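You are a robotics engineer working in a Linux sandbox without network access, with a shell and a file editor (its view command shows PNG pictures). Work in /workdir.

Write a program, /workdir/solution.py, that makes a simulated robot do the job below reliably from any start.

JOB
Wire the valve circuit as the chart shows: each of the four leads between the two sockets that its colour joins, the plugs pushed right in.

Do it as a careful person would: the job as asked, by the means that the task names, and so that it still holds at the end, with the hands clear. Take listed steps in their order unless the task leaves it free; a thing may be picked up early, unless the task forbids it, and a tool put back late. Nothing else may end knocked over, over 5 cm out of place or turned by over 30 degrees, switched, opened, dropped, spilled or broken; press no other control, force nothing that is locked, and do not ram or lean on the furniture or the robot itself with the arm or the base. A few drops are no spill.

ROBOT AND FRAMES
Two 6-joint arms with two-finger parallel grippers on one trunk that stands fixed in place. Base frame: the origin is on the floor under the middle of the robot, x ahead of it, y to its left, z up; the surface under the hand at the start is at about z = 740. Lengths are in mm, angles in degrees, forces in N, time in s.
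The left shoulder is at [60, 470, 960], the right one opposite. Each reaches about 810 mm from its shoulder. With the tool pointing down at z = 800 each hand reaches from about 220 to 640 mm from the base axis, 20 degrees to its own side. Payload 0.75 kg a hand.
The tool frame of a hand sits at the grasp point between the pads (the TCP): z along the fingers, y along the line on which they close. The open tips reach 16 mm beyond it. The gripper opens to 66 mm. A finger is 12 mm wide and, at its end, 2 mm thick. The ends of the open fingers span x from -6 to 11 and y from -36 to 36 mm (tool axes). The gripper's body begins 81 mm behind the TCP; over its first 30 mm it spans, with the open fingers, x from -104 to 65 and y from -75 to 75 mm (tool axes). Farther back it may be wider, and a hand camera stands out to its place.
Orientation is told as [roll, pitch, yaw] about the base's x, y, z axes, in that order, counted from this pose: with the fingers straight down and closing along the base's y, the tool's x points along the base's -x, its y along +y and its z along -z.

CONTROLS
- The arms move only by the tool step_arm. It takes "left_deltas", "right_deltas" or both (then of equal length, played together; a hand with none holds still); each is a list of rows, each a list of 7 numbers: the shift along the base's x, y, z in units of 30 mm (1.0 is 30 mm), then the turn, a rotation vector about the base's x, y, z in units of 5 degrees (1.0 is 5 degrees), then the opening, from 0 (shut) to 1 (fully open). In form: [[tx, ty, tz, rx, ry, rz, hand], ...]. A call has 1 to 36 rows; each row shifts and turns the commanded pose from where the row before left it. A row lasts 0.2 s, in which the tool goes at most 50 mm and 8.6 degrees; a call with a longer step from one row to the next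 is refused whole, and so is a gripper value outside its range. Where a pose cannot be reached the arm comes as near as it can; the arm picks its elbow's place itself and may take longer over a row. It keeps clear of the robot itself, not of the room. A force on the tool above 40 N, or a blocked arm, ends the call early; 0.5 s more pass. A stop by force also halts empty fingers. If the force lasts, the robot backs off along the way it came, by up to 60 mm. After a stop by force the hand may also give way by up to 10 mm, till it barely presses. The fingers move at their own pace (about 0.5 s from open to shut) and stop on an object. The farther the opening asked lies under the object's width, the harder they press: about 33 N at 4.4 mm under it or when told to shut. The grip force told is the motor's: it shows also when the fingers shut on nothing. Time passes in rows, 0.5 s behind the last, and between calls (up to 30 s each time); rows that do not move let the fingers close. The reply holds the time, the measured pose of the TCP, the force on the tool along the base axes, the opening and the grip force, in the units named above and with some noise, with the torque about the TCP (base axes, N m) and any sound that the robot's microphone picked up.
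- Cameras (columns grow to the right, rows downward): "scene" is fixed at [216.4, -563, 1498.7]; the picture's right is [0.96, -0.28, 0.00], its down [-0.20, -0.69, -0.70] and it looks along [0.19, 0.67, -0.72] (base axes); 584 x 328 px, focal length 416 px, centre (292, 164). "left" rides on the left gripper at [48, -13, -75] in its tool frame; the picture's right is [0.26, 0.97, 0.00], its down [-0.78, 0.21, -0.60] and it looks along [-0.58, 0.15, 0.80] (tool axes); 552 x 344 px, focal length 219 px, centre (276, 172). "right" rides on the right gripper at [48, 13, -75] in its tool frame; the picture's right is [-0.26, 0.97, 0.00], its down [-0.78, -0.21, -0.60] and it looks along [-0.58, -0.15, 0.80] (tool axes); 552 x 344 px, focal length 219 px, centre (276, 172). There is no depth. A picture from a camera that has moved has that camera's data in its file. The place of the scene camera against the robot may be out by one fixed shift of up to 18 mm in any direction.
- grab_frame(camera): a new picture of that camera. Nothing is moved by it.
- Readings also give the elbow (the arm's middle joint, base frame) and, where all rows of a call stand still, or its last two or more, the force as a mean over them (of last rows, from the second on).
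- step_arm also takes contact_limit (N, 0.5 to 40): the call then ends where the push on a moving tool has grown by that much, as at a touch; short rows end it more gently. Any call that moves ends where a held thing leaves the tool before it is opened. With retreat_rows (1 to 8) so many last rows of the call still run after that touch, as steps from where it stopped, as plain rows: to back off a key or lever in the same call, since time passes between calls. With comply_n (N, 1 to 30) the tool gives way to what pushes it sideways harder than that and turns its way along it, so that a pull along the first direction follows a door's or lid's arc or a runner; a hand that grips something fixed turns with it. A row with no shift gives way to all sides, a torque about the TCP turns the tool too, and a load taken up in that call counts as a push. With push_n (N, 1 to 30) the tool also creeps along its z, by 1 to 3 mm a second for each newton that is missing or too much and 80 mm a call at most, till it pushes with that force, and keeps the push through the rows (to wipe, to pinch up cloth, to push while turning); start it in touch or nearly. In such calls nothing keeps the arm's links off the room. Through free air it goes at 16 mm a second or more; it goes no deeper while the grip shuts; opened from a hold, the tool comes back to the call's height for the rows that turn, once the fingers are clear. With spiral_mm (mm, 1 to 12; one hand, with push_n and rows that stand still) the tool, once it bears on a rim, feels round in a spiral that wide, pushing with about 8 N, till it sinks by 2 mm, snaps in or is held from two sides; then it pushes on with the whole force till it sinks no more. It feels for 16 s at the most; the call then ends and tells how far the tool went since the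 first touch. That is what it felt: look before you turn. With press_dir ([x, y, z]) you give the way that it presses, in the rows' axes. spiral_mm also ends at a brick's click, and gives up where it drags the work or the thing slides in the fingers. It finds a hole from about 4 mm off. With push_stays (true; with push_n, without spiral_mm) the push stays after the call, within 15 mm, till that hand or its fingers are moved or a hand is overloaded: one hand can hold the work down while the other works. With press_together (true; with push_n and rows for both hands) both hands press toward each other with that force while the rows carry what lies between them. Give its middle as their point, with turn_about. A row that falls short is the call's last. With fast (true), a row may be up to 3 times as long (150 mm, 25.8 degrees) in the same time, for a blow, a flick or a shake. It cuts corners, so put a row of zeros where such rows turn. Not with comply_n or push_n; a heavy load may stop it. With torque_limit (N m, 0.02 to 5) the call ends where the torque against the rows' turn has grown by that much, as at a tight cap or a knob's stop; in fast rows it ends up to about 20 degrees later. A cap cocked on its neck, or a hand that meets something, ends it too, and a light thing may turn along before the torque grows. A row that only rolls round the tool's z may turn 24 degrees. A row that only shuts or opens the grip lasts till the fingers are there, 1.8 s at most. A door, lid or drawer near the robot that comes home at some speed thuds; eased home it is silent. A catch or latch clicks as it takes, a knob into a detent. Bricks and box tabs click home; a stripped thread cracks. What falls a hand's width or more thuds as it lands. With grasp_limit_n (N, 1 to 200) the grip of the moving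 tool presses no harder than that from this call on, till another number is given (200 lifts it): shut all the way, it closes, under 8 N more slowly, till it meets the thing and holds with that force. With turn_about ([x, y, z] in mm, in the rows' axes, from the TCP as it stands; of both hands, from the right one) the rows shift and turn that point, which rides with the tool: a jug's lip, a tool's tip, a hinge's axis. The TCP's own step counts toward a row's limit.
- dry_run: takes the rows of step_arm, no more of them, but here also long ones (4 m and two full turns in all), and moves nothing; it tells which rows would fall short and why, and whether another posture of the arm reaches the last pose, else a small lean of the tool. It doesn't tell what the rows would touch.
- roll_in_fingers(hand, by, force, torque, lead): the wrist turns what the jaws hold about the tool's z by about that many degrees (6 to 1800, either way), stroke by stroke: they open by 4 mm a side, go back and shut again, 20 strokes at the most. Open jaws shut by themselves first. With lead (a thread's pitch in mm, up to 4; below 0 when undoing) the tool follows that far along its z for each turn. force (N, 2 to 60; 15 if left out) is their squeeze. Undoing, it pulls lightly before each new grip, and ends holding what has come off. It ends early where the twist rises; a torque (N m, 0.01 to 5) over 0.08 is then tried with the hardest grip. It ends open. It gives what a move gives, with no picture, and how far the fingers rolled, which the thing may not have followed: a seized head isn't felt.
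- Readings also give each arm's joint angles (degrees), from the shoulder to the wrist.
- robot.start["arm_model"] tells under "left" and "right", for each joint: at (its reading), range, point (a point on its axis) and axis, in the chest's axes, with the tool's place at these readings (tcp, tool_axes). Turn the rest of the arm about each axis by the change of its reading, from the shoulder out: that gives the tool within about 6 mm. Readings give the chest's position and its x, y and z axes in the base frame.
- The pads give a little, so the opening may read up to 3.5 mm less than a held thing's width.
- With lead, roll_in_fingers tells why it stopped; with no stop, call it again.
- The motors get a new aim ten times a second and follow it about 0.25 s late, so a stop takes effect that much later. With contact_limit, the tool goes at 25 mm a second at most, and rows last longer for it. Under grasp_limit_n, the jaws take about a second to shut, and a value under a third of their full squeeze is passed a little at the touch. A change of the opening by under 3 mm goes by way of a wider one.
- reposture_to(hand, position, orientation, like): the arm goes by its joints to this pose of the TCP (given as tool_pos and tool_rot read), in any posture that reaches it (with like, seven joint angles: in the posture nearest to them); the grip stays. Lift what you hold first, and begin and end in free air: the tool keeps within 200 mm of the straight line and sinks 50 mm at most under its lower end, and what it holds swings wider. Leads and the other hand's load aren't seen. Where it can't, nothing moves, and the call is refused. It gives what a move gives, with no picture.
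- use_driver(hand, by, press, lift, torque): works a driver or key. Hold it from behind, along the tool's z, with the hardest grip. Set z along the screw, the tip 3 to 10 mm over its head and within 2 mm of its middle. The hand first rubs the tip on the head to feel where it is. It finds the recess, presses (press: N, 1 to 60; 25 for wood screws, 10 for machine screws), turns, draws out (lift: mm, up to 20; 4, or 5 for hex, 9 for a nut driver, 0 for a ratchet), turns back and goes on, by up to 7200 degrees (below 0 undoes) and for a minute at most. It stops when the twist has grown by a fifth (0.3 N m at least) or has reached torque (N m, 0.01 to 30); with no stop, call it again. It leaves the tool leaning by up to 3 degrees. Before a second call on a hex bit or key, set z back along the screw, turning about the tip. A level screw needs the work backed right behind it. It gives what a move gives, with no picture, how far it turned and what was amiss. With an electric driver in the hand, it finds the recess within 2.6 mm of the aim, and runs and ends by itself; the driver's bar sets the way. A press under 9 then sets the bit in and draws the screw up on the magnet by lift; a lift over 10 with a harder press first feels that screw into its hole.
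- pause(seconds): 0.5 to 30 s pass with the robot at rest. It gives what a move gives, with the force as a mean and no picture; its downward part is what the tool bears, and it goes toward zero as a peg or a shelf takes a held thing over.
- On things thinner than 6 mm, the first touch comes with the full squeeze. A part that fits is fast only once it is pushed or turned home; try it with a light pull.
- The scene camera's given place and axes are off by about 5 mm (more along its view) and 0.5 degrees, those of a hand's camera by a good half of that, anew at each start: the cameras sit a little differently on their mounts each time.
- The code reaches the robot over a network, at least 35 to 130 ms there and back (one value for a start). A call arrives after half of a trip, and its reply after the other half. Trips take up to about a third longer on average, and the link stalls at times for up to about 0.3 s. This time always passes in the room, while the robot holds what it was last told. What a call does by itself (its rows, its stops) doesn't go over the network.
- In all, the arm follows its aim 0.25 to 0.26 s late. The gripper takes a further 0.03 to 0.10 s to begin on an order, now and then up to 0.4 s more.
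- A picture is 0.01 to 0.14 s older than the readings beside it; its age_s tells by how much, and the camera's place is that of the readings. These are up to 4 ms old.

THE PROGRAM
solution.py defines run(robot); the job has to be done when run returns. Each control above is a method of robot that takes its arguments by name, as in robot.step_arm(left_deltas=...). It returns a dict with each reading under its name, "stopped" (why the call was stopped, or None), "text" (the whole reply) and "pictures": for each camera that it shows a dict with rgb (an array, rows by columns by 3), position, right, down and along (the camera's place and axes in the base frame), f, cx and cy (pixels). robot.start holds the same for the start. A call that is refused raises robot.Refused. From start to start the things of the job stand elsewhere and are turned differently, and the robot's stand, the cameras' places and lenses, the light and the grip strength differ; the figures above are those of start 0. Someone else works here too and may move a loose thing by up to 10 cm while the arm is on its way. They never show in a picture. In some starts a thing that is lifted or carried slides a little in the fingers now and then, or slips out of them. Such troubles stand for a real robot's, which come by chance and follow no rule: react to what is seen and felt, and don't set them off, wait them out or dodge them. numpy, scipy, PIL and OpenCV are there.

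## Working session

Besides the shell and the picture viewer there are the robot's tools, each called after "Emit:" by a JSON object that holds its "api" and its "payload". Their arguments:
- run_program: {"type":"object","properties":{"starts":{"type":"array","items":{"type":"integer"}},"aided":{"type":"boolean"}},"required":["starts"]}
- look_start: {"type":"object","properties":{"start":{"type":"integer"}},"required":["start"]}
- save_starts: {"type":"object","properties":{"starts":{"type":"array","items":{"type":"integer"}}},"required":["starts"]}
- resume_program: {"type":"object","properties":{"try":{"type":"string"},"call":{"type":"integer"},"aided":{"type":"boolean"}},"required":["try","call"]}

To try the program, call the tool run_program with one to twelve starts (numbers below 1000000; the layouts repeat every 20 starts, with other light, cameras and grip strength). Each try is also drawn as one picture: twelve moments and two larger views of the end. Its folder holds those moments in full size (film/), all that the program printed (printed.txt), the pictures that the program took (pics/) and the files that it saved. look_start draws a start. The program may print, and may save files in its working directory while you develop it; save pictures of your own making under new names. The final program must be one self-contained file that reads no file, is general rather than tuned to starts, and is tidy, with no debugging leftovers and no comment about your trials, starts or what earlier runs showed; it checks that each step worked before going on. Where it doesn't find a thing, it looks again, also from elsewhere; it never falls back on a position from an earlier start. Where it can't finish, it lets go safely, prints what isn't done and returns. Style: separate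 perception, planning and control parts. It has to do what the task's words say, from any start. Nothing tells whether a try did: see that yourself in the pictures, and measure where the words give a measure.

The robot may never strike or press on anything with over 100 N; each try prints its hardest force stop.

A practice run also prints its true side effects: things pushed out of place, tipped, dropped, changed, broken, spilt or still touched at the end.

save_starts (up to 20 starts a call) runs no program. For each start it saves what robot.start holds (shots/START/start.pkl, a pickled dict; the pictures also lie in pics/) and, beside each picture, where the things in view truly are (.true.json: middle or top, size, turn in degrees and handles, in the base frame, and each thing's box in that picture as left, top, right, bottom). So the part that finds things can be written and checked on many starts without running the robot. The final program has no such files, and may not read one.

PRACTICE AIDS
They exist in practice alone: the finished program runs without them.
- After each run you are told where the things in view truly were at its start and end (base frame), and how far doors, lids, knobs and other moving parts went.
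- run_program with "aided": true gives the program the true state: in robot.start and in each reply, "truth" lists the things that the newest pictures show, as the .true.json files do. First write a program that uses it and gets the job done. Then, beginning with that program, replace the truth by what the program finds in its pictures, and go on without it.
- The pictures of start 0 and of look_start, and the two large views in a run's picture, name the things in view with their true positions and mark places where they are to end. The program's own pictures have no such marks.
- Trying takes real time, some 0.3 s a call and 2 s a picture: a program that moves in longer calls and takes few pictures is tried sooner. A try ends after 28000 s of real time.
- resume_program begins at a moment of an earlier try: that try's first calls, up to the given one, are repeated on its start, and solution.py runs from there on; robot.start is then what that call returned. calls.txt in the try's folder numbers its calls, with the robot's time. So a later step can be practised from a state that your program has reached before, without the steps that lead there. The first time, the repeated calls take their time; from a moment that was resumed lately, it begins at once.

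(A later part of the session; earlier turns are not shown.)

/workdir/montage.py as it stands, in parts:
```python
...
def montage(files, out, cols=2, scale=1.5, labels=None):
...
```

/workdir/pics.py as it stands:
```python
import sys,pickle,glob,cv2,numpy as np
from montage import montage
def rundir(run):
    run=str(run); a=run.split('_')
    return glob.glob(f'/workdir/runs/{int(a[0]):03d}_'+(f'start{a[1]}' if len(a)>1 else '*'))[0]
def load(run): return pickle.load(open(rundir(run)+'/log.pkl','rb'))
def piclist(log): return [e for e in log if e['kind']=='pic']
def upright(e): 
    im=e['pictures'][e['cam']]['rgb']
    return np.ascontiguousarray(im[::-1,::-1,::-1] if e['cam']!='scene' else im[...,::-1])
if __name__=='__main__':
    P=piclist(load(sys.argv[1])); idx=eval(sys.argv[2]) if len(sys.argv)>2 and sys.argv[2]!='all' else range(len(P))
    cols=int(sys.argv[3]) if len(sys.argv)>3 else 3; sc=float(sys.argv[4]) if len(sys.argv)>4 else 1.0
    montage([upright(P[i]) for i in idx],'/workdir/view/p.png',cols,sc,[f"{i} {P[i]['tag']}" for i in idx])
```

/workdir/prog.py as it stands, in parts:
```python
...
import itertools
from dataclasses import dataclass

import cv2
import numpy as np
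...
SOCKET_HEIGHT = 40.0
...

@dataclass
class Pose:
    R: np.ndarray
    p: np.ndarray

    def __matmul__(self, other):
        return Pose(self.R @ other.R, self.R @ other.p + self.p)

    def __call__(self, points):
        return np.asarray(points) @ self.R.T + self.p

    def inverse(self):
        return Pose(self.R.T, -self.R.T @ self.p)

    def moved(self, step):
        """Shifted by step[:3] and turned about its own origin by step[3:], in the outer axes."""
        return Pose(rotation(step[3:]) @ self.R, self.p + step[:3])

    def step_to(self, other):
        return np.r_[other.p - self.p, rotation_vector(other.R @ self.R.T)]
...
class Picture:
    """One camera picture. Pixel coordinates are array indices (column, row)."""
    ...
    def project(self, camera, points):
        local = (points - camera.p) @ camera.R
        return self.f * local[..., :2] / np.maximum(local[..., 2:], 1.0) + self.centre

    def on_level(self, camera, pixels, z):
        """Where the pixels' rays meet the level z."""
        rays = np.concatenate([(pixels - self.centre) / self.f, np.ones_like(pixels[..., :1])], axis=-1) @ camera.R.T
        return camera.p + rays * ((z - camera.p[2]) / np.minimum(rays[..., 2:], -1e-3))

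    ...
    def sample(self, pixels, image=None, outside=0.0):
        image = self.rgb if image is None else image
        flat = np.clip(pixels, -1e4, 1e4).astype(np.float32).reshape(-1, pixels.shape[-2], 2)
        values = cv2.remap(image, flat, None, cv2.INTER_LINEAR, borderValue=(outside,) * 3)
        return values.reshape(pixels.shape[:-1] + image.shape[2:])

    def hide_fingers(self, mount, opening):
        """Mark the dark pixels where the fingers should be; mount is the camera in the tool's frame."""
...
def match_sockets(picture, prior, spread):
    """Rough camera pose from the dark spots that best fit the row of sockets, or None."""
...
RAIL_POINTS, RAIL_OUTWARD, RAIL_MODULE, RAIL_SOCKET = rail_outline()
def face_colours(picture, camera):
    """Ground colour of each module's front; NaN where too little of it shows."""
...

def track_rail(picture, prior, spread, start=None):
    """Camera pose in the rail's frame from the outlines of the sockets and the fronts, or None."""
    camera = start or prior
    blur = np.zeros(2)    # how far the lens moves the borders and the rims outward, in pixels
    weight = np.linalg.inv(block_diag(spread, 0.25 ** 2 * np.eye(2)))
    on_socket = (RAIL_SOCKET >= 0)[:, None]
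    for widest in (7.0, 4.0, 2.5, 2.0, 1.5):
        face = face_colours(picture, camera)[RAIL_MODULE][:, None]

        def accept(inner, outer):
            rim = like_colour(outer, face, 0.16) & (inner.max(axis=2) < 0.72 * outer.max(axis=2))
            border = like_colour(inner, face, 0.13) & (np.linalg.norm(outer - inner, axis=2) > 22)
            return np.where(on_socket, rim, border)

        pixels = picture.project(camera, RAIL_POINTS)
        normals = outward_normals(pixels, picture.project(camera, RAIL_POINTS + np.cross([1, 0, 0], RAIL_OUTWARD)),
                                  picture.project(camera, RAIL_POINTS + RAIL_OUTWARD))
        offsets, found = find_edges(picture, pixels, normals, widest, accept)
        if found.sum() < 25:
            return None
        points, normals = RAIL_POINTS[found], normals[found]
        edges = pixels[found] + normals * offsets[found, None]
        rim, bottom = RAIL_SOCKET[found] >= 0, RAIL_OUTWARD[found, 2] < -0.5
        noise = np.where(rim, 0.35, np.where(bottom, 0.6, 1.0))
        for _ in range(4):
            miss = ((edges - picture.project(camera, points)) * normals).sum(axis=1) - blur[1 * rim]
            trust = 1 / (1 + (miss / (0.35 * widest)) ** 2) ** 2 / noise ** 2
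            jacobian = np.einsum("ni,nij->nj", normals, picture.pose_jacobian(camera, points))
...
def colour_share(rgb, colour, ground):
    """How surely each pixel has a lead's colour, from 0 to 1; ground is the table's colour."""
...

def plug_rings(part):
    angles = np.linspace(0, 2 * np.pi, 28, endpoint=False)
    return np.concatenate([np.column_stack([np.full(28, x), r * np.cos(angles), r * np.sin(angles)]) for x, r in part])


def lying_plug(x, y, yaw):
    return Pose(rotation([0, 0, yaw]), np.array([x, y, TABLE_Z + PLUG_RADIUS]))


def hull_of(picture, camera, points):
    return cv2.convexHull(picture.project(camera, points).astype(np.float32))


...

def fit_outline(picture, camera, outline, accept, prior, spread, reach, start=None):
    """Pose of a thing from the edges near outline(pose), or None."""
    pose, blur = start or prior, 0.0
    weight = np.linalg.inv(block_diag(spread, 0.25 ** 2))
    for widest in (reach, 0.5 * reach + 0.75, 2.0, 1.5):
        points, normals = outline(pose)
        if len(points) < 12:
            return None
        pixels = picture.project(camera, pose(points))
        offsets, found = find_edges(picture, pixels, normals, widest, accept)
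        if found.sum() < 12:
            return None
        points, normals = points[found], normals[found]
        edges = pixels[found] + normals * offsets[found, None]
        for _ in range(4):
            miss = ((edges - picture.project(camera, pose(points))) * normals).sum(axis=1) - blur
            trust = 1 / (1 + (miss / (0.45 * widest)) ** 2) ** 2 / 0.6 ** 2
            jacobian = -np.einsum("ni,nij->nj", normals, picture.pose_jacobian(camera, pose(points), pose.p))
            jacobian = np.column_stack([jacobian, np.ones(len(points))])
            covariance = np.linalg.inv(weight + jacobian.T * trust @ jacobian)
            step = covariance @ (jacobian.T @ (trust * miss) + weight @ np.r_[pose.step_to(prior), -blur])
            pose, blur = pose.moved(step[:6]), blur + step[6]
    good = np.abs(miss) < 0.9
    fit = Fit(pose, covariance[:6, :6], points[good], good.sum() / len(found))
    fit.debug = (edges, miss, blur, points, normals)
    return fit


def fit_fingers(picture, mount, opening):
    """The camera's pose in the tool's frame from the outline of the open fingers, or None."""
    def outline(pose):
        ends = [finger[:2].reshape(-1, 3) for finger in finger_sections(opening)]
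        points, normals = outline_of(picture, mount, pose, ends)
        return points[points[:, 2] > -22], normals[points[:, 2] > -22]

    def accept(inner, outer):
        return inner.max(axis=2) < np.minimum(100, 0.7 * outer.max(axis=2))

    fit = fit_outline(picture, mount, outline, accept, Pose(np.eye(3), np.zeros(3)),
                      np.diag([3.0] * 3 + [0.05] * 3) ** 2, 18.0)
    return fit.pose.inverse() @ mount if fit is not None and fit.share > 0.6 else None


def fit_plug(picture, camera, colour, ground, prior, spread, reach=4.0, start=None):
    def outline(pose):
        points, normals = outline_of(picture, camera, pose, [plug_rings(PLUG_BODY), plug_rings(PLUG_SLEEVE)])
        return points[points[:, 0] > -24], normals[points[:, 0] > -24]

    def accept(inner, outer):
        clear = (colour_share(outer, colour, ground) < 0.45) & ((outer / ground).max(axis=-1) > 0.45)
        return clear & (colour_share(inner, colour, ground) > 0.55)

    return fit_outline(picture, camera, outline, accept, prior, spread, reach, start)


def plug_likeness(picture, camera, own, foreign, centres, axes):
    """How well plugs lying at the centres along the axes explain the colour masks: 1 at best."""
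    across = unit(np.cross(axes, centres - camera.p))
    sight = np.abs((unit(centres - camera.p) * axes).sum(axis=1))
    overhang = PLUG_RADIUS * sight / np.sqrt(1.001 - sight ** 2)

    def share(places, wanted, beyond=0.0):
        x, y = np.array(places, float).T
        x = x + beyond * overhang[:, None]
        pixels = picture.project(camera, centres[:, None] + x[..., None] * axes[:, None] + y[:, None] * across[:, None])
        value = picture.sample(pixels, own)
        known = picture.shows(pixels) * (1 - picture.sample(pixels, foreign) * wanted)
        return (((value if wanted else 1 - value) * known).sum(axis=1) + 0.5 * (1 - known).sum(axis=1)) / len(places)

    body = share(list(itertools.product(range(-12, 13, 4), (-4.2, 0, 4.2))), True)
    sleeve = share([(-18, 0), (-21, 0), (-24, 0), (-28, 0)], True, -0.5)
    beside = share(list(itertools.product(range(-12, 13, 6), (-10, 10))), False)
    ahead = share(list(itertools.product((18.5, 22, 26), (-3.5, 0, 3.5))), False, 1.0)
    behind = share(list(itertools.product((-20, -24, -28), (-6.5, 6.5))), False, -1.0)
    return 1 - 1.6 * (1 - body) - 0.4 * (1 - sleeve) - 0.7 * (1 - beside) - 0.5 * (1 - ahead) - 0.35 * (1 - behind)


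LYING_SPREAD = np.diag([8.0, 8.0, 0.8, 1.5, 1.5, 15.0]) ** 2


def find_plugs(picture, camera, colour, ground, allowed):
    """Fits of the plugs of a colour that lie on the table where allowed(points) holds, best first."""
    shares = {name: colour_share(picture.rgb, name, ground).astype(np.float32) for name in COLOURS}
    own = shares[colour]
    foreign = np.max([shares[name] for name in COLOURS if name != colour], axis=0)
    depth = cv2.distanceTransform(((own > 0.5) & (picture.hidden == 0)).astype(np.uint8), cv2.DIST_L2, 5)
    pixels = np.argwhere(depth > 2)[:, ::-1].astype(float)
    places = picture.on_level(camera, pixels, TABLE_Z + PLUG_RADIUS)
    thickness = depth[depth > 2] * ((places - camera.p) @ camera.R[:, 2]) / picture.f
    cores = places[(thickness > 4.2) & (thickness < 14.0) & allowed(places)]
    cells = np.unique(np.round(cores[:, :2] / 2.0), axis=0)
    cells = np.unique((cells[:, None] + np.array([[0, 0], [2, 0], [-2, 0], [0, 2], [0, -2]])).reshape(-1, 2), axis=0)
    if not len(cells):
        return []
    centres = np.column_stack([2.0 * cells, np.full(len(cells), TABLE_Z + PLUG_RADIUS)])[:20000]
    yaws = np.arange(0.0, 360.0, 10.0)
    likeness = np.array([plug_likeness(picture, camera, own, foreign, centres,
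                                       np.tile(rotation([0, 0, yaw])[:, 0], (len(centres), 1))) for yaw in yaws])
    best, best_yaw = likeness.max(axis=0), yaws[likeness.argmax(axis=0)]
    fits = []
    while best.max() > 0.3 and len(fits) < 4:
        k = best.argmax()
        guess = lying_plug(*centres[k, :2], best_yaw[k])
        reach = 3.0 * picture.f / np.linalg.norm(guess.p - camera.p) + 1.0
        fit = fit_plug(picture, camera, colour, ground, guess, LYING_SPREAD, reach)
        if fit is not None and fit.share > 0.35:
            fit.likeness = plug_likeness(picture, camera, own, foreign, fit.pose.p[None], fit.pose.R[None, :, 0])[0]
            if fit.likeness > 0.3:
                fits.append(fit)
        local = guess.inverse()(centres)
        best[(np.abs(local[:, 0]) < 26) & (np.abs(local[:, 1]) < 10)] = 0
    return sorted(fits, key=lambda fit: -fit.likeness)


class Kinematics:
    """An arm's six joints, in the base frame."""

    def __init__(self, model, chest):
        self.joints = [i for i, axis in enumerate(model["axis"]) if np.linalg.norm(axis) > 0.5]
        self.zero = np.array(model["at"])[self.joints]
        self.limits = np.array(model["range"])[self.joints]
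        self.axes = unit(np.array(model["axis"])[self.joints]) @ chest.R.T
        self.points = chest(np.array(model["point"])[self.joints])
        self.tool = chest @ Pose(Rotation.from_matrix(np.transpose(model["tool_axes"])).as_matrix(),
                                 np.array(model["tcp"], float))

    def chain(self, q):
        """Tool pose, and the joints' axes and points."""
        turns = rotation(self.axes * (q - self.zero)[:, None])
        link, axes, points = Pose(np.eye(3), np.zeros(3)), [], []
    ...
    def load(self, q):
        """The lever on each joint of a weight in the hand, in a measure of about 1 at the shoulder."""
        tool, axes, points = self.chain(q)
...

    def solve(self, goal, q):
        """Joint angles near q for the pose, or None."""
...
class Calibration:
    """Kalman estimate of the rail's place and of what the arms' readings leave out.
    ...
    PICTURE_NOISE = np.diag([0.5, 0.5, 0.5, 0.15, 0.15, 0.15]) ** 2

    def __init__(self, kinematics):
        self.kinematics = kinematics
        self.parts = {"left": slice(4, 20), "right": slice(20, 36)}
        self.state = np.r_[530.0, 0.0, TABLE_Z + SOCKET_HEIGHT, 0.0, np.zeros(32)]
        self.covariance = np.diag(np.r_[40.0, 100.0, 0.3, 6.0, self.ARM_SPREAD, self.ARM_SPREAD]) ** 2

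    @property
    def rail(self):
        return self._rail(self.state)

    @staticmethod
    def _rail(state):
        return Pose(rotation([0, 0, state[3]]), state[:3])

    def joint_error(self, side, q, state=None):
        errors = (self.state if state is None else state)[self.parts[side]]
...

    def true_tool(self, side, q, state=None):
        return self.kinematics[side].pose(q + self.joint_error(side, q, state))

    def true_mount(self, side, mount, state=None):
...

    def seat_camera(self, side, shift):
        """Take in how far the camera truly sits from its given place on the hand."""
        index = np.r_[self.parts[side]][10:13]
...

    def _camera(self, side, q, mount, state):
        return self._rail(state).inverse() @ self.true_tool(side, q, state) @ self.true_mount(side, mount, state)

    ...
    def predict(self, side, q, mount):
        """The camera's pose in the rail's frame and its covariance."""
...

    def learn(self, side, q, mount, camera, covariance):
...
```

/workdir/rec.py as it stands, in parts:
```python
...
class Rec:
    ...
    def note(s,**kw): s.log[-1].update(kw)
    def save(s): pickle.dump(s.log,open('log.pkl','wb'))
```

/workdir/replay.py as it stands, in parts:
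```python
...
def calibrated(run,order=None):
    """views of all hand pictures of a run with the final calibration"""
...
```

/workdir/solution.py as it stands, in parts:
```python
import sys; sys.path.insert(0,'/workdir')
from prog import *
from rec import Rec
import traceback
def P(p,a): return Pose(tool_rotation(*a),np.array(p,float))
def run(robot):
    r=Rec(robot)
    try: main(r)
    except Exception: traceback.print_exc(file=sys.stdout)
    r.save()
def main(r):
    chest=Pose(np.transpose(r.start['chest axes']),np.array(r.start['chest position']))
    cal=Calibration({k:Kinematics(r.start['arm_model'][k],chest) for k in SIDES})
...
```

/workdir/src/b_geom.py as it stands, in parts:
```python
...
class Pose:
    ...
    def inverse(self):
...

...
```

```bash
cd /workdir && cp solution.py exp12.py && cat > t_chart.py <<'E'
from replay import *
ims=[]
for run in ('7_0','7_2','7_9'):
    L,P,cal,V=calibrated(run,[1,17,3,19,6,22])
    print(cal.rail.p,[ (t['centre'],t['yaw']) for e in P for t in e['truth'] if 'chart' in t['name']][:1])
    for i in (1,3,19):
        v=V[i]; u,w=np.meshgrid(np.arange(280,-280,-1.),np.arange(330,60,-1.)); t=np.radians(25)
        pts=np.stack([110+w*np.sin(t),u,-40+w*np.cos(t)],-1)
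        ims.append(v.picture.sample(v.picture.project(v.camera,cal.rail(pts))).astype(np.uint8)[...,::-1].copy())
    print(face_colours(V[1].picture,cal.rail.inverse()@V[1].camera))
montage(ims,'view/z.png',3,1.0)
E
python3 t_chart.py
```

```text
[523.    3.6 779.8] [([734.0, 11.0, 893.0], -85.0)]
[[150.9 134.4  46.9]
 [133.2 143.  144.6]
 [137.1  80.2  39.5]
 [ 79.8 116.9 154.8]]
[526.4  54.1 779.9] [([748.0, 88.0, 893.0], -93.0)]
[[158.9 143.6  54.1]
 [141.1 153.1 165.4]
 [154.   91.2  49.3]
 [ 85.4 126.6 176.9]]
[519.1 -95.5 780. ] [([735.0, -27.0, 893.0], -89.0)]
[[125.1 117.1  46.7]
 [116.  132.2 149.7]
 [130.2  81.3  44.2]
 [  nan   nan   nan]]
```

View /workdir/view/z.png

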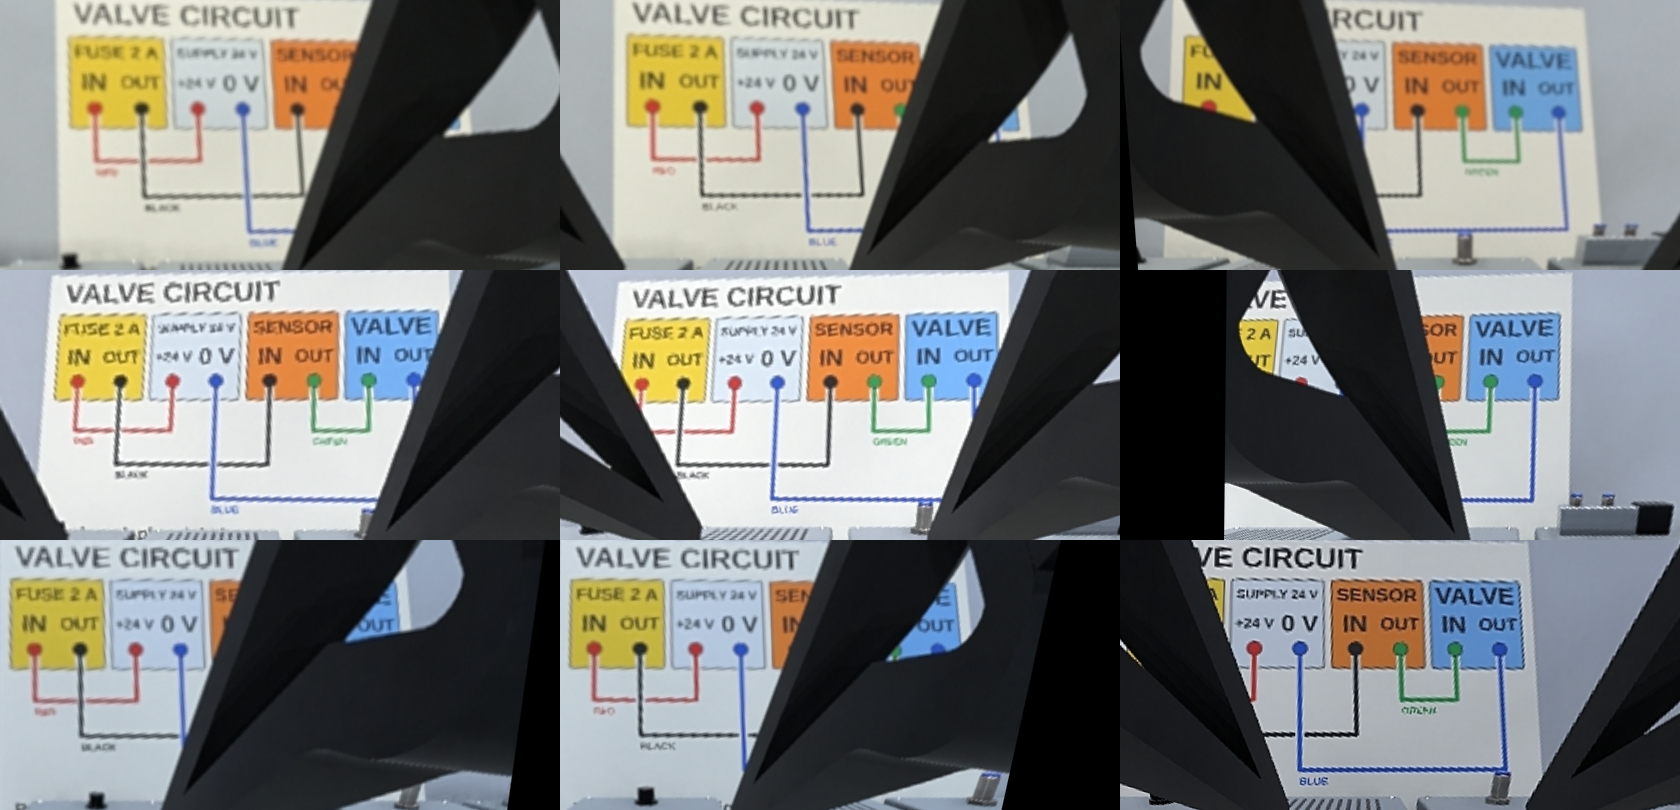

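```bash
cd /workdir && cp -r src src_v1 && cat > src/a_head.py <<'E'
"""Wire the valve circuit: plug each lead into the two sockets that the chart gives for its colour.

The file has four parts: geometry, perception, planning and control. Lengths are in mm, angles in degrees.
Unless said otherwise, poses are in the rail's frame. It lies in the modules' fronts, in the middle of the
row of sockets, with x into the fronts, y to the left and z up.
"""
import itertools
from collections import Counter
from dataclasses import dataclass

import cv2
import numpy as np
from scipy import ndimage
from scipy.linalg import block_diag
from scipy.optimize import nnls
from scipy.spatial.transform import Rotation

# ======================================================================================
# Geometry
# ======================================================================================

SIDES = {"left": 1, "right": -1}
FULL_OPENING = 66.0
TOOL_DOWN = np.diag([-1.0, 1.0, -1.0])
# Sections through a finger, in the tool's frame: z, least and greatest x, least and greatest y outside the pad.
FINGER = ((16.0, -2.1, 7.8, 0.0, 1.8), (-29.6, -17.3, 17.0, 4.2, 21.8),
          (-42.0, -21.0, 24.0, 5.0, 30.0), (-81.0, -30.0, 12.0, 8.0, 26.0))
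PAD = np.array([2.6, 0.0, 10.5])

TABLE_HEIGHT = 740.0    # in the base frame
TABLE_Z = -40.0
FORWARD, LEFT, UP = np.eye(3)
MODULE_Y = 124.0 * np.array([1.5, 0.5, -0.5, -1.5])
SOCKET_Y = (MODULE_Y[:, None] + 51.6 * np.array([0.5, -0.5])).ravel()
SOCKETS = np.column_stack([np.zeros(8), SOCKET_Y, np.zeros(8)])
SOCKET_RADIUS = 8.25
FACE_DEPTH, FACE_HALF_WIDTH, FACE_TOP, FACE_BOTTOM = 0.4, 54.4, 36.5, -32.3

# A plug's frame lies in the middle of its body, with x toward the pin. Parts are (x, radius) rings.
PLUG_RADIUS, BODY_END, PIN_LENGTH = 6.0, 16.0, 16.0
PIN_TIP = np.array([BODY_END + PIN_LENGTH, 0.0, 0.0])
PLUG_BODY = ((-BODY_END, 5.2), (-15.2, 6.1), (15.0, PLUG_RADIUS), (BODY_END, 5.0))
PLUG_SLEEVE = ((-26.2, 2.6), (-BODY_END, 4.0))
LYING_Z = TABLE_Z + 6.5
COLOURS = ("red", "black", "blue", "green")
E
cat > src/b_geom.py <<'E'


def rotation(vector):
    """Matrix of a rotation vector."""
    return Rotation.from_rotvec(vector, degrees=True).as_matrix()


def rotation_vector(matrix):
    return Rotation.from_matrix(matrix).as_rotvec(degrees=True)


def unit(vectors):
    return vectors / np.maximum(np.linalg.norm(vectors, axis=-1, keepdims=True), 1e-9)


@dataclass(eq=False)
class Pose:
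    R: np.ndarray
    p: np.ndarray

    def __matmul__(self, other):
        return Pose(self.R @ other.R, self.R @ other.p + self.p)

    def __call__(self, points):
        return np.asarray(points) @ self.R.T + self.p

    def inverse(self):
        return Pose(self.R.T, -self.R.T @ self.p)

    def shifted(self, offset):
        return Pose(self.R, self.p + offset)

    def moved(self, step):
        """Shifted by step[:3] and turned about its own origin by step[3:], in the outer axes."""
        return Pose(rotation(step[3:]) @ self.R, self.p + step[:3])

    def step_to(self, other):
        return np.r_[other.p - self.p, rotation_vector(other.R @ self.R.T)]

    @property
    def heading(self):
        return np.degrees(np.arctan2(self.R[1, 0], self.R[0, 0]))


IDENTITY = Pose(np.eye(3), np.zeros(3))


def tool_pose(position, angles):
    """Pose of a tool from its place and [roll, pitch, yaw]."""
    return Pose(Rotation.from_euler("xyz", angles, degrees=True).as_matrix() @ TOOL_DOWN, np.array(position, float))


def finger_sections(opening):
    """Corners of the two fingers' sections in the tool's frame: (finger, section, corner, xyz)."""
    return np.array([[[(x, side * (opening / 2 + y), z) for x in (x0, x1) for y in (y0, y1)]
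                      for z, x0, x1, y0, y1 in FINGER] for side in (1, -1)])


def plug_rings(part):
    angles = np.linspace(0, 2 * np.pi, 28, endpoint=False)
    return np.concatenate([np.column_stack([np.full(28, x), r * np.cos(angles), r * np.sin(angles)]) for x, r in part])


def lying_plug(x, y, yaw):
    return Pose(rotation([0, 0, yaw]), np.array([x, y, LYING_Z]))


def plug_in_socket(socket, depth=PIN_LENGTH, roll=0.0):
    """A plug in line with a socket, its pin that deep in it."""
    return Pose(rotation([roll, 0, 0]), SOCKETS[socket] + depth * FORWARD - PIN_TIP)
E
python3 - <<'E'
p='/workdir/src/d_plug.py'; s=open(p).read()
a=s.index("def plug_rings"); b=s.index("def hull_of")
s=s[:a]+s[b:]
s=s.replace("TABLE_Z + PLUG_RADIUS","LYING_Z").replace("Pose(np.eye(3), np.zeros(3))","IDENTITY")
s=s.replace("range(-12, 13, 4), (-4.2, 0, 4.2)","range(-12, 13, 4), (-3.8, 0, 3.8)").replace("(18.5, 22, 26)","(19.5, 23, 27)").replace("[(-18, 0), (-21, 0), (-24, 0), (-28, 0)]","[(-19, 0), (-22, 0), (-25, 0), (-29, 0)]").replace("(thickness > 4.2)","(thickness > 4.0)")
a=s.index("LYING_SPREAD =")
s=s[:a]+'''LYING_SPREAD = np.diag([8.0, 8.0, 0.8, 1.5, 1.5, 15.0]) ** 2


@dataclass(eq=False)
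class Plug:
    """A plug that lies on the table."""
    colour: str
    pose: Pose
    likeness: float


def on_bench(points):
    """Whether places on the table lie before or beside the modules."""
    x, y = points[..., 0], np.abs(points[..., 1])
    return (x > -350) & (y < 390) & (x < np.where(y > MODULE_Y[0] + FACE_HALF_WIDTH, 110, -6))


def table_colour(picture, camera):
    """The table's colour in this picture, or None."""
    x, y = np.meshgrid(np.linspace(-300, -20, 40), np.linspace(-340, 340, 70))
    points = np.stack([x, y, np.full_like(x, TABLE_Z)], axis=-1)
    pixels = picture.project(camera, points)
    colours = picture.sample(pixels)[picture.shows(pixels) & ((points - camera.p) @ camera.R[:, 2] > 1)]
    return np.median(colours, axis=0) if len(colours) >= 20 else None


def find_plugs(view, colour):
    """The plugs of a colour that lie on the table."""
    picture, camera = view.picture, view.camera
    own = view.shares[colour]
    foreign = np.max([share for name, share in view.shares.items() if name != colour], axis=0)
    depth = cv2.distanceTransform(((own > 0.5) & (picture.hidden == 0)).astype(np.uint8), cv2.DIST_L2, 5)
    places = picture.on_level(camera, np.argwhere(depth > 2)[:, ::-1].astype(float), LYING_Z)
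    thickness = depth[depth > 2] * ((places - camera.p) @ camera.R[:, 2]) / picture.f
    cores = places[(thickness > 4.0) & (thickness < 14.0) & on_bench(places)]
    cells = np.unique(np.round(cores[:, :2] / 2.0), axis=0)
    cells = np.unique((cells[:, None] + np.array([[0, 0], [2, 0], [-2, 0], [0, 2], [0, -2]])).reshape(-1, 2), axis=0)
    if not len(cells):
        return []
    centres = np.column_stack([2.0 * cells, np.full(len(cells), LYING_Z)])[:20000]
    yaws = np.arange(0.0, 360.0, 10.0)
    likeness = np.array([plug_likeness(picture, camera, own, foreign, centres,
                                       np.tile(rotation([0, 0, yaw])[:, 0], (len(centres), 1))) for yaw in yaws])
    best, best_yaw = likeness.max(axis=0), yaws[likeness.argmax(axis=0)]
    plugs = []
    while best.max() > 0.3 and len(plugs) < 4:
        k = best.argmax()
        guess = lying_plug(*centres[k, :2], best_yaw[k])
        fit = fit_plug(view, colour, guess, LYING_SPREAD, 3.0 * picture.f / np.linalg.norm(guess.p - camera.p) + 1.0)
        if fit is not None and fit.share > 0.35:
            score = plug_likeness(picture, camera, own, foreign, fit.pose.p[None], fit.pose.R[None, :, 0])[0]
            if score > 0.3 and all(np.linalg.norm(fit.pose.p - plug.pose.p) > 10 for plug in plugs):
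                plugs.append(Plug(colour, fit.pose, score))
        local = guess.inverse()(centres)
        best[(np.abs(local[:, 0]) < 26) & (np.abs(local[:, 1]) < 10)] = 0
    return plugs


def fit_held_plug(view, colour, held):
    """The plug's pose in the tool's frame, near an earlier one, or None. It can only slide between the pads."""
    axes = block_diag(view.tool.R, view.tool.R)
    spread = axes @ np.diag([4.0, 0.4, 1.5, 0.3, 6.0, 0.5]) ** 2 @ axes.T
    fit = fit_plug(view, colour, view.tool @ held, spread, 7.0)
    if fit is not None: debug('held', held.step_to(view.tool.inverse() @ fit.pose), round(fit.share, 2))
    return view.tool.inverse() @ fit.pose if fit is not None and fit.share > 0.2 else None


def plug_depth(view, colour, socket):
    """How deep the pin of a plug of this colour is in the socket; None if no such plug shows there."""
    spread = np.diag([6.0, 0.7, 0.4, 0.3, 1.5, 1.5]) ** 2
    fits = [fit_plug(view, colour, plug_in_socket(socket, depth), spread, 4.0) for depth in (PIN_LENGTH, 11.0, 6.0)]
    fits = [fit for fit in fits if fit is not None and fit.share > 0.35 and (np.abs(fit.points[:, 0]) > 14).sum() >= 8]
    return max(fits, key=lambda fit: fit.share).pose(PIN_TIP)[0] if fits else None


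def read_chart(view, module_hues):
    """The (socket, colour) pairs that the chart shows: two dots in a box of a module's colour, each on a line."""
    y, up = np.meshgrid(np.arange(380.0, -380.0, -1.0), np.arange(350.0, 110.0, -1.0))
    lean = np.radians(25.0)
    plane = np.stack([110 + up * np.sin(lean), y, TABLE_Z + up * np.cos(lean)], axis=-1)
    flat = cv2.GaussianBlur(view.picture.sample(view.picture.project(view.camera, plane)), (0, 0), 1.0)
    palest = flat.min(axis=2)
    white = np.median(flat[palest >= np.percentile(palest, 92)], axis=0)
    dots = []
    for colour in COLOURS:
        share = colour_share(flat, colour, white)
        spot = ndimage.uniform_filter(share, 7)
        line = np.roll(ndimage.uniform_filter1d(ndimage.maximum_filter1d(share, 9, axis=1), 14, axis=0), -28, axis=0)
        around = np.max([np.roll(spot, shift, (0, 1)) for shift in ((0, 13), (0, -13), (-28, 13), (-28, -13))], axis=0)
        score = spot * np.minimum(1.0, 3 * line) - around
        for row, column in np.argwhere((score > 0.4) & (score == ndimage.maximum_filter(score, 21))):
            box = np.median(flat[row, np.clip(column + np.r_[-16:-10, 11:17], 0, flat.shape[1] - 1)], axis=0)
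            distances = np.linalg.norm(module_hues - unit(box / white), axis=1)
            if distances.min() < 0.14:
                dots.append((column, row, distances.argmin(), colour))
    pairs = []
    for left, right in itertools.combinations(sorted(dots), 2):
        if left[2] == right[2] and 30 < right[0] - left[0] < 62 and abs(right[1] - left[1]) < 12:
            pairs += [(2 * left[2], left[3]), (2 * left[2] + 1, right[3])]
    return pairs
'''
s=s.replace('''def fit_plug(picture, camera, colour, ground, prior, spread, reach=4.0, start=None):
''','''def fit_plug(view, colour, prior, spread, reach):
    picture, camera, ground = view.picture, view.camera, view.ground

''').replace("prior, spread, reach, start)","prior, spread, reach)").replace("prior, spread, reach, start=None):","prior, spread, reach):").replace("pose, blur = start or prior, 0.0","pose, blur = prior, 0.0")
s=s.replace('''def hull_of(''','''@dataclass
class View:
    """A picture with what is needed to measure in it."""
    picture: Picture
    camera: Pose
    tool: Pose
    ground: np.ndarray    # the table's colour
    on_rail: bool         # whether the camera's pose comes from the rail in this very picture

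    @cached_property
    def shares(self):
        return {name: colour_share(self.picture.rgb, name, self.ground).astype(np.float32) for name in COLOURS}

    def shows(self, points):
        ahead = (points - self.camera.p) @ self.camera.R[:, 2] > 1
        return bool(np.all(ahead & self.picture.shows(self.picture.project(self.camera, points))))


def hull_of(''')
open(p,'w').write(s)
p='/workdir/src/a_head.py'; s=open(p).read()
s=s.replace("from dataclasses import dataclass\n","from dataclasses import dataclass\nfrom functools import cached_property\n")
open(p,'w').write(s)
p='/workdir/src/e_model.py'; s=open(p).read()
s=s.replace("TABLE_Z + SOCKET_HEIGHT","TABLE_HEIGHT - TABLE_Z").replace("Pose(np.eye(3), np.zeros(3))","IDENTITY")
s=s.replace('''        return self.kinematics[side].pose(q + self.joint_error(side, q, state))''','''        state = self.state if state is None else state
        return self._rail(state).inverse() @ self.kinematics[side].pose(q + self.joint_error(side, q, state))''')
s=s.replace("self._rail(state).inverse() @ self.true_tool(side, q, state) @","self.true_tool(side, q, state) @")
s=s.replace('''                                 np.array(model["tcp"], float))
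''','''                                 np.array(model["tcp"], float))
        self.shoulder, elbow, wrist = self.points[[1, 2, 4]]
        self.wrist = self.tool.inverse()(wrist)
        self.length = np.linalg.norm(elbow - self.shoulder) + np.linalg.norm(wrist - elbow)
''')
open(p,'w').write(s)
p='/workdir/src/c_vis.py'; s=open(p).read()
s=s.replace("def track_rail(picture, prior, spread, start=None):","def track_rail(picture, prior, spread, start, taken):")
s=s.replace('''the fronts, or None."""
    camera = start or prior''','''the fronts, or None.

    The search begins at the pose start; taken are the sockets whose rims lie partly behind a plug.
    """
    camera = start
    free = ~np.isin(RAIL_SOCKET, list(taken)) | (RAIL_OUTWARD[:, 2] > 0.4)''')
s=s.replace('''widest, accept)
        if found.sum() < 25:''','''widest, accept)
        found &= free
        if found.sum() < 25:''')
open(p,'w').write(s)
E
cat > src/f_plan.py <<'E'


class Bench:
    """What is known of the wiring, the plugs on the table and those in the sockets."""

    def __init__(self):
        self.hues = np.zeros((4, 3))    # of the modules' fronts
        self.votes = Counter()          # (socket, colour), as read from the chart
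        self.lying = []
        self.taken = set()

    def note_chart(self, view):
        hues = unit(face_colours(view.picture, view.camera) / view.ground)
        self.hues = np.where(np.isnan(hues), self.hues, hues)
        self.votes.update(read_chart(view, self.hues))

    @property
    def wiring(self):
        """Each socket's colour; None until the chart has shown two sockets for every lead."""
        wiring = {int(socket): colour for (socket, colour), _ in reversed(self.votes.most_common())}
        return wiring if Counter(wiring.values()) == Counter(2 * COLOURS) else None

    def open_sockets(self, colour):
        return [socket for socket, wanted in self.wiring.items() if wanted == colour and socket not in self.taken]

    def note_plugs(self, view):
        """Bring the list of lying plugs up to date; returns those that this view shows."""
        seen = [plug for colour in COLOURS if self.wiring is None or self.open_sockets(colour)
                for plug in find_plugs(view, colour) if not self._in_socket(view, plug)]
        lying = []
        for colour in COLOURS:
            plugs = [plug for plug in seen if plug.colour == colour]
            for old in (plug for plug in self.lying if plug.colour == colour):
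                if all(np.linalg.norm(old.pose.p - new.pose.p) > 20 for new in plugs):
                    in_sight = view.shows(old.pose(np.outer([-35, -15, 0, 15, 25], FORWARD)))
                    old.likeness *= 0.4 if in_sight else 0.97
                    plugs += [old] * int(old.likeness > 0.2)
            count = 2 if self.wiring is None else len(self.open_sockets(colour))
            lying += sorted(plugs, key=lambda plug: -plug.likeness)[:count]
        self.lying = lying
        debug('seen', [(p.colour, p.pose.p[:2].round(), round(p.pose.heading), round(float(p.likeness), 2)) for p in seen])
        return seen

    def _in_socket(self, view, plug):
        """Whether what looks like a lying plug is one in a socket, on the same line of sight."""
        sight = unit(plug.pose.p - view.camera.p)
        return any(np.linalg.norm(np.cross(plug_in_socket(socket).p - view.camera.p, sight)) < 14
                   for socket in self.taken if self.wiring[socket] == plug.colour)


# ======================================================================================
# Planning
# ======================================================================================

GRASP_OPENING, LOOK_OPENING = 20.0, 30.0
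HOVER = 45.0


@dataclass
class Grasp:
    """How a hand takes a lying plug. A negative pitch leans it back; turn 180 takes the plug the other way round."""
    side: str
    pitch: float
    roll: float
    turn: float = 0.0

    def tool(self, plug):
        """The tool's pose with the pads beside the plug's middle and the fingertips on the table."""
        lean = rotation([0, 0, plug.heading + self.turn]) @ rotation([self.roll, 0, 0]) @ rotation([0, self.pitch, 0])
        tool = Pose(lean @ TOOL_DOWN, plug.p - lean @ TOOL_DOWN @ PAD)
        return tool.shifted(tool.R[:, 2] * -tip_height(tool, GRASP_OPENING) / tool.R[2, 2])


@dataclass
class Step:
    """Take a plug and put it into a socket, or else lay it down on a spot from which it can be plugged in."""
    cost: float
    plug: Plug
    grasp: Grasp
    socket: int
    spot: Pose = None


def tip_height(tool, opening):
    return tool(finger_sections(opening)[:, 0].reshape(-1, 3))[:, 2].min() - TABLE_Z


def between_pads(tool, plug):
    """The plug's pose in the tool's frame once the pads have centred and aligned it."""
    held = tool.inverse() @ plug
    axis = unit(held.R[:, 0] * [1, 0, 1])
    across = LEFT * -np.sign(axis[0])
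    return Pose(np.column_stack([axis, across, np.cross(axis, across)]), held.p * [1, 0, 1])


def hand_points(opening):
    """Points on the fingers and on the gripper's body, in the tool's frame."""
    sections = finger_sections(opening)
    fingers = [sections[:, :-1] + share * np.diff(sections, axis=1) for share in np.arange(0, 1, 0.125)]
    body = itertools.product(np.linspace(-104, 65, 9), np.linspace(-75, 75, 7), [-81.0])
    return np.vstack([np.reshape(fingers, (-1, 3)), list(body)])


class Planner:
    """Chooses the order of the plugs, the hand for each and how it leans."""
    PITCHES = {-12.0: 0.0, -20.0: 0.3, -4.0: 0.5, -28.0: 1.2}    # with their costs
    RELAY_COST = 3.0
    # Boxes round the modules, their fittings and the chart: least and greatest corner.
    FIXED = [[[0, -243, TABLE_Z], [90, 243, FACE_TOP]], [[14, -243, 0], [90, 243, 62]], [[150, -330, 0], [330, 330, 270]]]

    def __init__(self, calibration, bench):
        self.calibration, self.bench = calibration, bench

    def clearance(self, points):
        plugs = [[SOCKETS[socket] - [44, 6, 6], SOCKETS[socket] + [0, 6, 6]] for socket in self.bench.taken]
        least, greatest = np.array(self.FIXED + plugs).transpose(1, 0, 2)[:, :, None]
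        return np.linalg.norm(np.maximum(np.maximum(least - points, points - greatest), 0), axis=2).min()

    def strain(self, side, tool):
        """Cost of stretching the arm to a pose; infinite where it is too short."""
        arm = self.calibration.kinematics[side]
        spare = arm.length - np.linalg.norm(self.calibration.rail(tool(arm.wrist)) - arm.shoulder)
        return (max(0.0, 75.0 - spare) / 40.0) ** 2 if spare > 16.0 else np.inf

    def allows(self, side, tool, opening, margin=2.0):
        """Whether the joints' ranges and the things on the table allow a pose."""
        if self.clearance(tool(hand_points(opening))) < margin:
            return False
        arm = self.calibration.kinematics[side]
        q = arm.solve(self.calibration.rail @ tool, arm.zero)
        return q is not None and bool(np.all((q > arm.limits[:, 0] + [9, 9, 9, 9, 9, 9]) & (q < arm.limits[:, 1] - [9, 3, 9, 9, 9, 9])))

    def _cheapest(self, side, options, opening):
        """Of (cost, tool pose, choice), the cheapest allowed as (cost, choice)."""
        options = [(cost + self.strain(side, tool), tool, choice) for cost, tool, choice in options]
        for cost, tool, choice in sorted(options, key=lambda option: option[0]):
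            if np.isfinite(cost) and self.allows(side, tool, opening):
                return cost, choice
        return np.inf, None

    def grasps(self, side, plug, turn=0.0):
        """The best grasp for each pitch that works, with its cost."""
        found = []
        for pitch, cost in self.PITCHES.items():
            grasps = [Grasp(side, pitch, roll, turn) for roll in (0.0, 10.0, -10.0)]
            found.append(self._cheapest(side, [(cost + abs(grasp.roll) / 12, grasp.tool(plug), grasp)
                                               for grasp in grasps], GRASP_OPENING))
        return [option for option in found if option[1] is not None]

    def roll_for(self, side, held, socket):
        """How far to lean the hand sideways at a socket, with the cost."""
        return self._cheapest(side, [((roll / 22) ** 2, plug_in_socket(socket, roll=roll) @ held.inverse(), roll)
                                     for roll in np.arange(-30.0, 31.0, 10.0)], LOOK_OPENING)

    def direct(self, plug, socket):
        """The cheapest grasp with which one hand takes a plug to a socket, with the cost."""
        options = [(cost + self.roll_for(side, between_pads(grasp.tool(plug), plug), socket)[0], grasp)
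                   for side in SIDES for cost, grasp in self.grasps(side, plug)]
        return min(options, key=lambda option: option[0], default=(np.inf, None))

    def crowding(self, spot, plug):
        """Cost of laying a plug on a spot among the other plugs and their leads."""
        cost = 0.0
        ends = spot(np.outer([-60, -25, 0, 30], FORWARD))
        for other in self.bench.lying:
            if other is not plug:
                line = other.pose(np.outer(np.arange(-120, 31, 10), FORWARD))
                distances = np.linalg.norm(ends[1:, None] - line, axis=2).min(axis=0)
                cost += 20.0 * (distances[-6:].min() < 30) + 1.5 * max(0.0, 1 - distances.min() / 25)
        for socket in self.bench.taken:
            cost += self.burial(socket, spot)
            if self.bench.wiring[socket] == plug.colour and np.linalg.norm(ends[0] - SOCKETS[socket]) > 380:
                cost += 20.0
        return cost

    def spot_for(self, side, held, plug, socket, pick_up=None):
        """Where to lay a held plug so that a hand can take it to the socket, with the cost."""
        spots = [lying_plug(x, y, yaw) for x in (-75, -100, -130, -160, -200) for y in range(-260, 261, 20)
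                 for yaw in ((0,) if held.R[0, 0] < 0 else (-60, 60))]
        hands = [hand for hand in SIDES if np.isfinite(self.roll_for(hand, between_pads(
            Grasp(hand, -20.0, 0.0).tool(spots[0]), spots[0]), socket)[0])] or list(SIDES)
        options = []
        for spot in spots:
            onward = min(self.strain(hand, Grasp(hand, -16.0, 0.0).tool(spot)) for hand in hands)
            cost = self.strain(side, spot @ held.inverse()) + onward
            if np.isfinite(cost):
                cost += self.crowding(spot, plug) + np.linalg.norm(spot.p - plug.pose.p) / 400
                options.append((cost, spot))
        for cost, spot in sorted(options, key=lambda option: option[0])[:25]:
            if self.allows(side, spot @ held.inverse(), LOOK_OPENING) and np.isfinite(self.direct(spot, socket)[0]):
                return cost, spot
        return np.inf, None

    def relay(self, plug, socket):
        """The step that first lays a plug where a hand can take it to the socket."""
        for turn in (0.0, 180.0):
            options = [option for side in SIDES for option in self.grasps(side, plug.pose, turn)]
            for cost, grasp in sorted(options, key=lambda option: option[0])[:3]:
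                held = between_pads(grasp.tool(plug.pose), plug.pose)
                more, spot = self.spot_for(grasp.side, held, plug, socket)
                if spot is not None:
                    return Step(self.RELAY_COST + cost + more, plug, grasp, socket, spot)
        return None

    @staticmethod
    def burial(socket, plug):
        """How much a plug in the socket, and the lead that hangs from it, would hinder taking a lying plug."""
        x, y, _ = plug.p - SOCKETS[socket]
        return max(0.0, 1 - abs(y) / 45) * np.interp(x, [-220, -110, -70], [0.5, 2.0, 12.0])

    def next_step(self, setbacks):
        """The cheapest next step, or None; setbacks counts the failures of each colour."""
        direct = {(plug, socket): self.direct(plug.pose, socket)
                  for plug in self.bench.lying for socket in self.bench.open_sockets(plug.colour)}
        effort = {pair: min(cost, 2 * self.RELAY_COST) + np.linalg.norm(pair[0].pose.p - SOCKETS[pair[1]]) / 300
                  for pair, (cost, _) in direct.items()}

        def rank(pair):
            plug, socket = pair
            mates = [(other, place) for other, place in effort if other.colour == plug.colour]
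            together = [effort[a] + effort[b] for a, b in itertools.combinations(mates, 2) if a[0] is not b[0] and a[1] != b[1]]
            own = [effort[pair] + effort[b] for b in mates if b[0] is not plug and b[1] != socket]
            regret = own[0] - min(together) if own else 0.0
            buried = sum(self.burial(socket, other.pose) for other in self.bench.lying if other is not plug)
            return regret + buried + 0.1 * effort[pair] + 2.0 * setbacks[plug.colour] - plug.likeness

        for plug, socket in sorted(direct, key=rank):
            cost, grasp = direct[plug, socket]
            relay = self.relay(plug, socket) if cost > self.RELAY_COST + 1.5 else None
            if relay is not None and relay.cost < cost:
                return relay
            if grasp is not None and np.isfinite(cost):
                return Step(cost, plug, grasp, socket)
        return None

    def way(self, start, goal, opening, held=None):
        """Poses that lead from start to goal above the plugs, the leads and the modules."""
        points = hand_points(opening)
        points = points if held is None else np.vstack([points, held(np.outer([-26, 0, 32], FORWARD))])
        for height in (45.0, 70.0, 100.0):
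            first, last = (pose.shifted(UP * max(0.0, height - pose.p[2])) for pose in (start, goal))
            step = first.step_to(last)
            if all(self.clearance(first.moved(step * share)(points)) > 10 for share in np.linspace(0, 1, 12)):
                break
        return [first] * int(first.p[2] > start.p[2] + 3) + [last] * int(last.p[2] > goal.p[2] + 3) + [goal]
E
cat > src/g_arm.py <<'E'


# ======================================================================================
# Control
# ======================================================================================

class Setback(Exception):
    """A step did not work."""


class Arm:
    """Moves one hand to true poses and looks through its camera.

    A joint comes to rest within SLACK of its aim less its droop, on the side that it came from.
    """
    SLACK = np.array([0.23, 0.8, 0.55, 0.1, 0.15, 0.35])
    DROOP = np.array([0.0, 1.5, 0.5, 2.0, 2.0, 0.0])
    STIFFNESS = np.array([1.6, 2.4, 3.0, 0.9, 2.1, 1.0])    # N m per degree

    def __init__(self, robot, side, calibration):
        self.robot, self.side, self.calibration = robot, side, calibration
        self.kinematics = calibration.kinematics[side]
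        self._read(robot.start)
        picture = Picture(robot.start["pictures"][side])
        self.mount = self.kinematics.pose(self.q).inverse() @ picture.read_pose
        self.ground = np.median(picture.rgb, axis=(0, 1))
        self.aim = self._rest_aim(self.q)
        self.grip = self.opening
        self.trim = IDENTITY    # what the last picture adds to the calibrated pose
        self.camera_seated = False

    def _read(self, reply):
        self.opening = reply[f"{self.side}_opening"]
        self.q = np.array(reply[f"{self.side}_joint angles"])[self.kinematics.joints]
        self._refine(tool_pose(reply[f"{self.side}_tool_pos"], reply[f"{self.side}_tool_rot"]))

    def _refine(self, read_tool):
        q = self.kinematics.solve(read_tool, self.q)
        self.q = self.q if q is None else q

    def _rest_aim(self, q):
        return q + self.DROOP * self.kinematics.load(q)

    def _turns(self, q, step, point=None):
        """The joints' turns for a small step of a point of the tool."""
        axes = block_diag(self.calibration.rail.R, self.calibration.rail.R)
        true_q = q + self.calibration.joint_error(self.side, q)
        place = None if point is None else self.kinematics.pose(true_q)(point)
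        return axes.T @ self.kinematics.jacobian(true_q, place)

    @property
    def tool(self):
        return self.calibration.true_tool(self.side, self.q) @ self.trim

    def _jacobian(self, q, point):
        """Motion of a point of the tool per degree of each joint."""
        q = q + self.calibration.joint_error(self.side, q)
        axes = self.calibration.rail.R.T
        return block_diag(axes, axes) @ self.kinematics.jacobian(q, self.kinematics.pose(q)(point))

    def _joints_for(self, goal, near):
        """The joints' readings with the tool truly at the goal."""
        q = self.kinematics.solve(self.calibration.rail @ goal @ self.trim.inverse(), near)
        if q is None:
            raise Setback(f"the {self.side} arm does not reach its goal")
        return q - self.calibration.joint_error(self.side, q)

    def _run(self, aims, stride, learn, opening=None, rest=1):
        """Play straight lines through the aims (joint angles), then learn from where the arm came to rest."""
        self.grip = self.grip if opening is None else opening
        grip = [min(1.0, self.grip / FULL_OPENING)]
        rows, aim, expected = [], self.aim, self.q
        for target in aims:
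            pose = self.kinematics.pose(aim)
            step = pose.step_to(self.kinematics.pose(target))
            count = max(1, int(np.ceil(max(np.linalg.norm(step[:3]) / stride, np.linalg.norm(step[3:]) / 7.5))))
            rows += [list(step / count / np.repeat([30.0, 5.0], 3)) + grip] * count
            for k in range(1, count + 1):
                aim = self.kinematics.solve(pose.moved(step * k / count), aim)
                if aim is None:
                    raise Setback(f"the {self.side} arm cannot follow its path")
                middle = 2 * aim - self._rest_aim(aim)
                expected = np.clip(expected, middle - self.SLACK, middle + self.SLACK)
        rows += [[0.0] * 6 + grip] * rest
        for first in range(0, len(rows), 36):
            reply = self.robot.step_arm(**{f"{self.side}_deltas": rows[first:first + 36]})
            self._read(reply)
            if reply["stopped"]:
                self.aim = self._rest_aim(self.q)
                raise Setback(f"the {self.side} arm was stopped: {reply['stopped']}")
        self.aim = aim + learn * (self.q - expected)

    def _lead(self, q, start, end):
        """The aim at q that takes up the slack for going from start to end."""
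        step = self.kinematics.pose(start).step_to(self.kinematics.pose(end))
        turns = np.linalg.lstsq(self.kinematics.jacobian(q), step, rcond=1e-4)[0]
        return self._rest_aim(q) + self.SLACK * np.clip(turns / 0.2, -1, 1)

    def go(self, *goals, opening=None, stride=30.0):
        """Through free air by way of the goals."""
        path = [self.q]
        for goal in goals:
            path.append(self._joints_for(goal, path[-1]))
        aims = [self._lead(path[0], *path[:2])] + [self._lead(end, start, end) for start, end in zip(path, path[1:])]
        self._run(aims, stride, 1.0, opening)

    def steer(self, goal, point, direction, learn=0.5, opening=None):
        """A short, exact step of a point of the tool along a line of approach, turning no joint against it."""
        jacobian = self._jacobian(self.q, point)
        wanted = np.r_[goal(point) - self.tool(point), self.tool.step_to(goal)[3:]]
        way = np.sign(np.linalg.solve(jacobian, wanted + np.r_[12 * direction, 0, 0, 0]))
        weight = block_diag(np.eye(3) - 0.8 * np.outer(direction, direction), 0.35 * np.eye(3))
        q = self.q + way * nnls(weight @ jacobian * way, weight @ wanted)[0]
        self._run([self._rest_aim(q) + self.SLACK * way], 5.0, learn, opening)

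    def press(self, point, direction, force, advance):
        """Aim so that the soft joints, that much farther on, give a force along the direction alone."""
        jacobian = self._jacobian(self.q, point)
        turns = np.linalg.solve(jacobian, np.r_[direction, 0, 0, 0])
        torque = np.degrees(jacobian[:3].T @ direction) * force / 1000
        aim = self._rest_aim(self.q + advance * turns) + self.SLACK * np.sign(turns) + torque / self.STIFFNESS
        self._run([aim], 5.0, 0.0, rest=2)

    def relax(self):
        """Take all force off the tool without moving it."""
        self._run([self._rest_aim(self.q)], 12.0, 0.0)

    def set_opening(self, opening):
        self._run([], 1.0, 0.0, opening, rest=3)

    def look(self, taken):
        """Take a picture; the rail in it refines the calibration. taken are the sockets with a plug."""
        picture = Picture(self.robot.grab_frame(camera=self.side)["pictures"][self.side])
        self._refine(picture.read_pose @ self.mount.inverse())
        calibration = self.calibration
        if not self.camera_seated and self.opening > 60:
            seat = fit_fingers(picture, self.mount, self.opening)
            if seat is not None:
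                calibration.seat_camera(self.side, seat.p - self.mount.p)
                self.camera_seated = True
        picture.hide_fingers(calibration.true_mount(self.side, self.mount), self.opening)
        prior, spread = calibration.predict(self.side, self.q, self.mount)
        rough = match_sockets(picture, prior, spread) if np.diag(spread)[:3].max() > 3.5 ** 2 else prior
        fit = track_rail(picture, prior, spread, rough, taken) if rough else None
        if fit:
            calibration.learn(self.side, self.q, self.mount, fit.measured, fit.covariance)
        mount = calibration.true_mount(self.side, self.mount)
        if fit:
            self.trim = calibration.true_tool(self.side, self.q).inverse() @ fit.camera @ mount.inverse()
        debug('look', self.side, fit and (fit.edges, prior.step_to(fit.camera), self.trim.p))
        camera = self.tool @ mount
        ground = table_colour(picture, camera)
        self.ground = self.ground if ground is None else ground
        return record(View(picture, camera, self.tool, self.ground, fit is not None))
E
python3 - <<'E'
p='/workdir/src/g_arm.py'; s=open(p).read()
a=s.index("    def _turns("); b=s.index("    @property\n    def tool")
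s=s[:a]+s[b:]
open(p,'w').write(s)
E
cat > src/h_job.py <<'E'


class Wiring:
    """The job: look, then take one plug after the other to its socket, then check them all."""
    MOST_STEPS = 45
    SEATED = PIN_LENGTH - 1.5
    # Where to try the pin, (y, z) from where the socket should be.
    TRIES = ((0.0, 0.0), (0.0, 0.0), (0.0, -2.0), (0.0, 2.0), (2.0, 0.0), (-2.0, 0.0))

    def __init__(self, robot):
        chest = Pose(np.transpose(robot.start["chest axes"]), np.array(robot.start["chest position"]))
        self.calibration = Calibration({side: Kinematics(robot.start["arm_model"][side], chest) for side in SIDES})
        self.arms = {side: Arm(robot, side, self.calibration) for side in SIDES}
        self.bench = Bench()
        self.planner = Planner(self.calibration, self.bench)
        self.arm = self.arms["right"]    # the one that may be over the table
        self.held = None                 # the plug's pose in its tool's frame
        self.setbacks = Counter()

    # ---- moving and looking

    def from_base(self, position, angles):
        return self.calibration.rail.inverse() @ tool_pose(position, angles)

    def travel(self, goal, opening=None):
        self.arm.go(*self.planner.way(self.arm.tool, goal, max(self.arm.opening, opening or 0), self.held), opening=opening)

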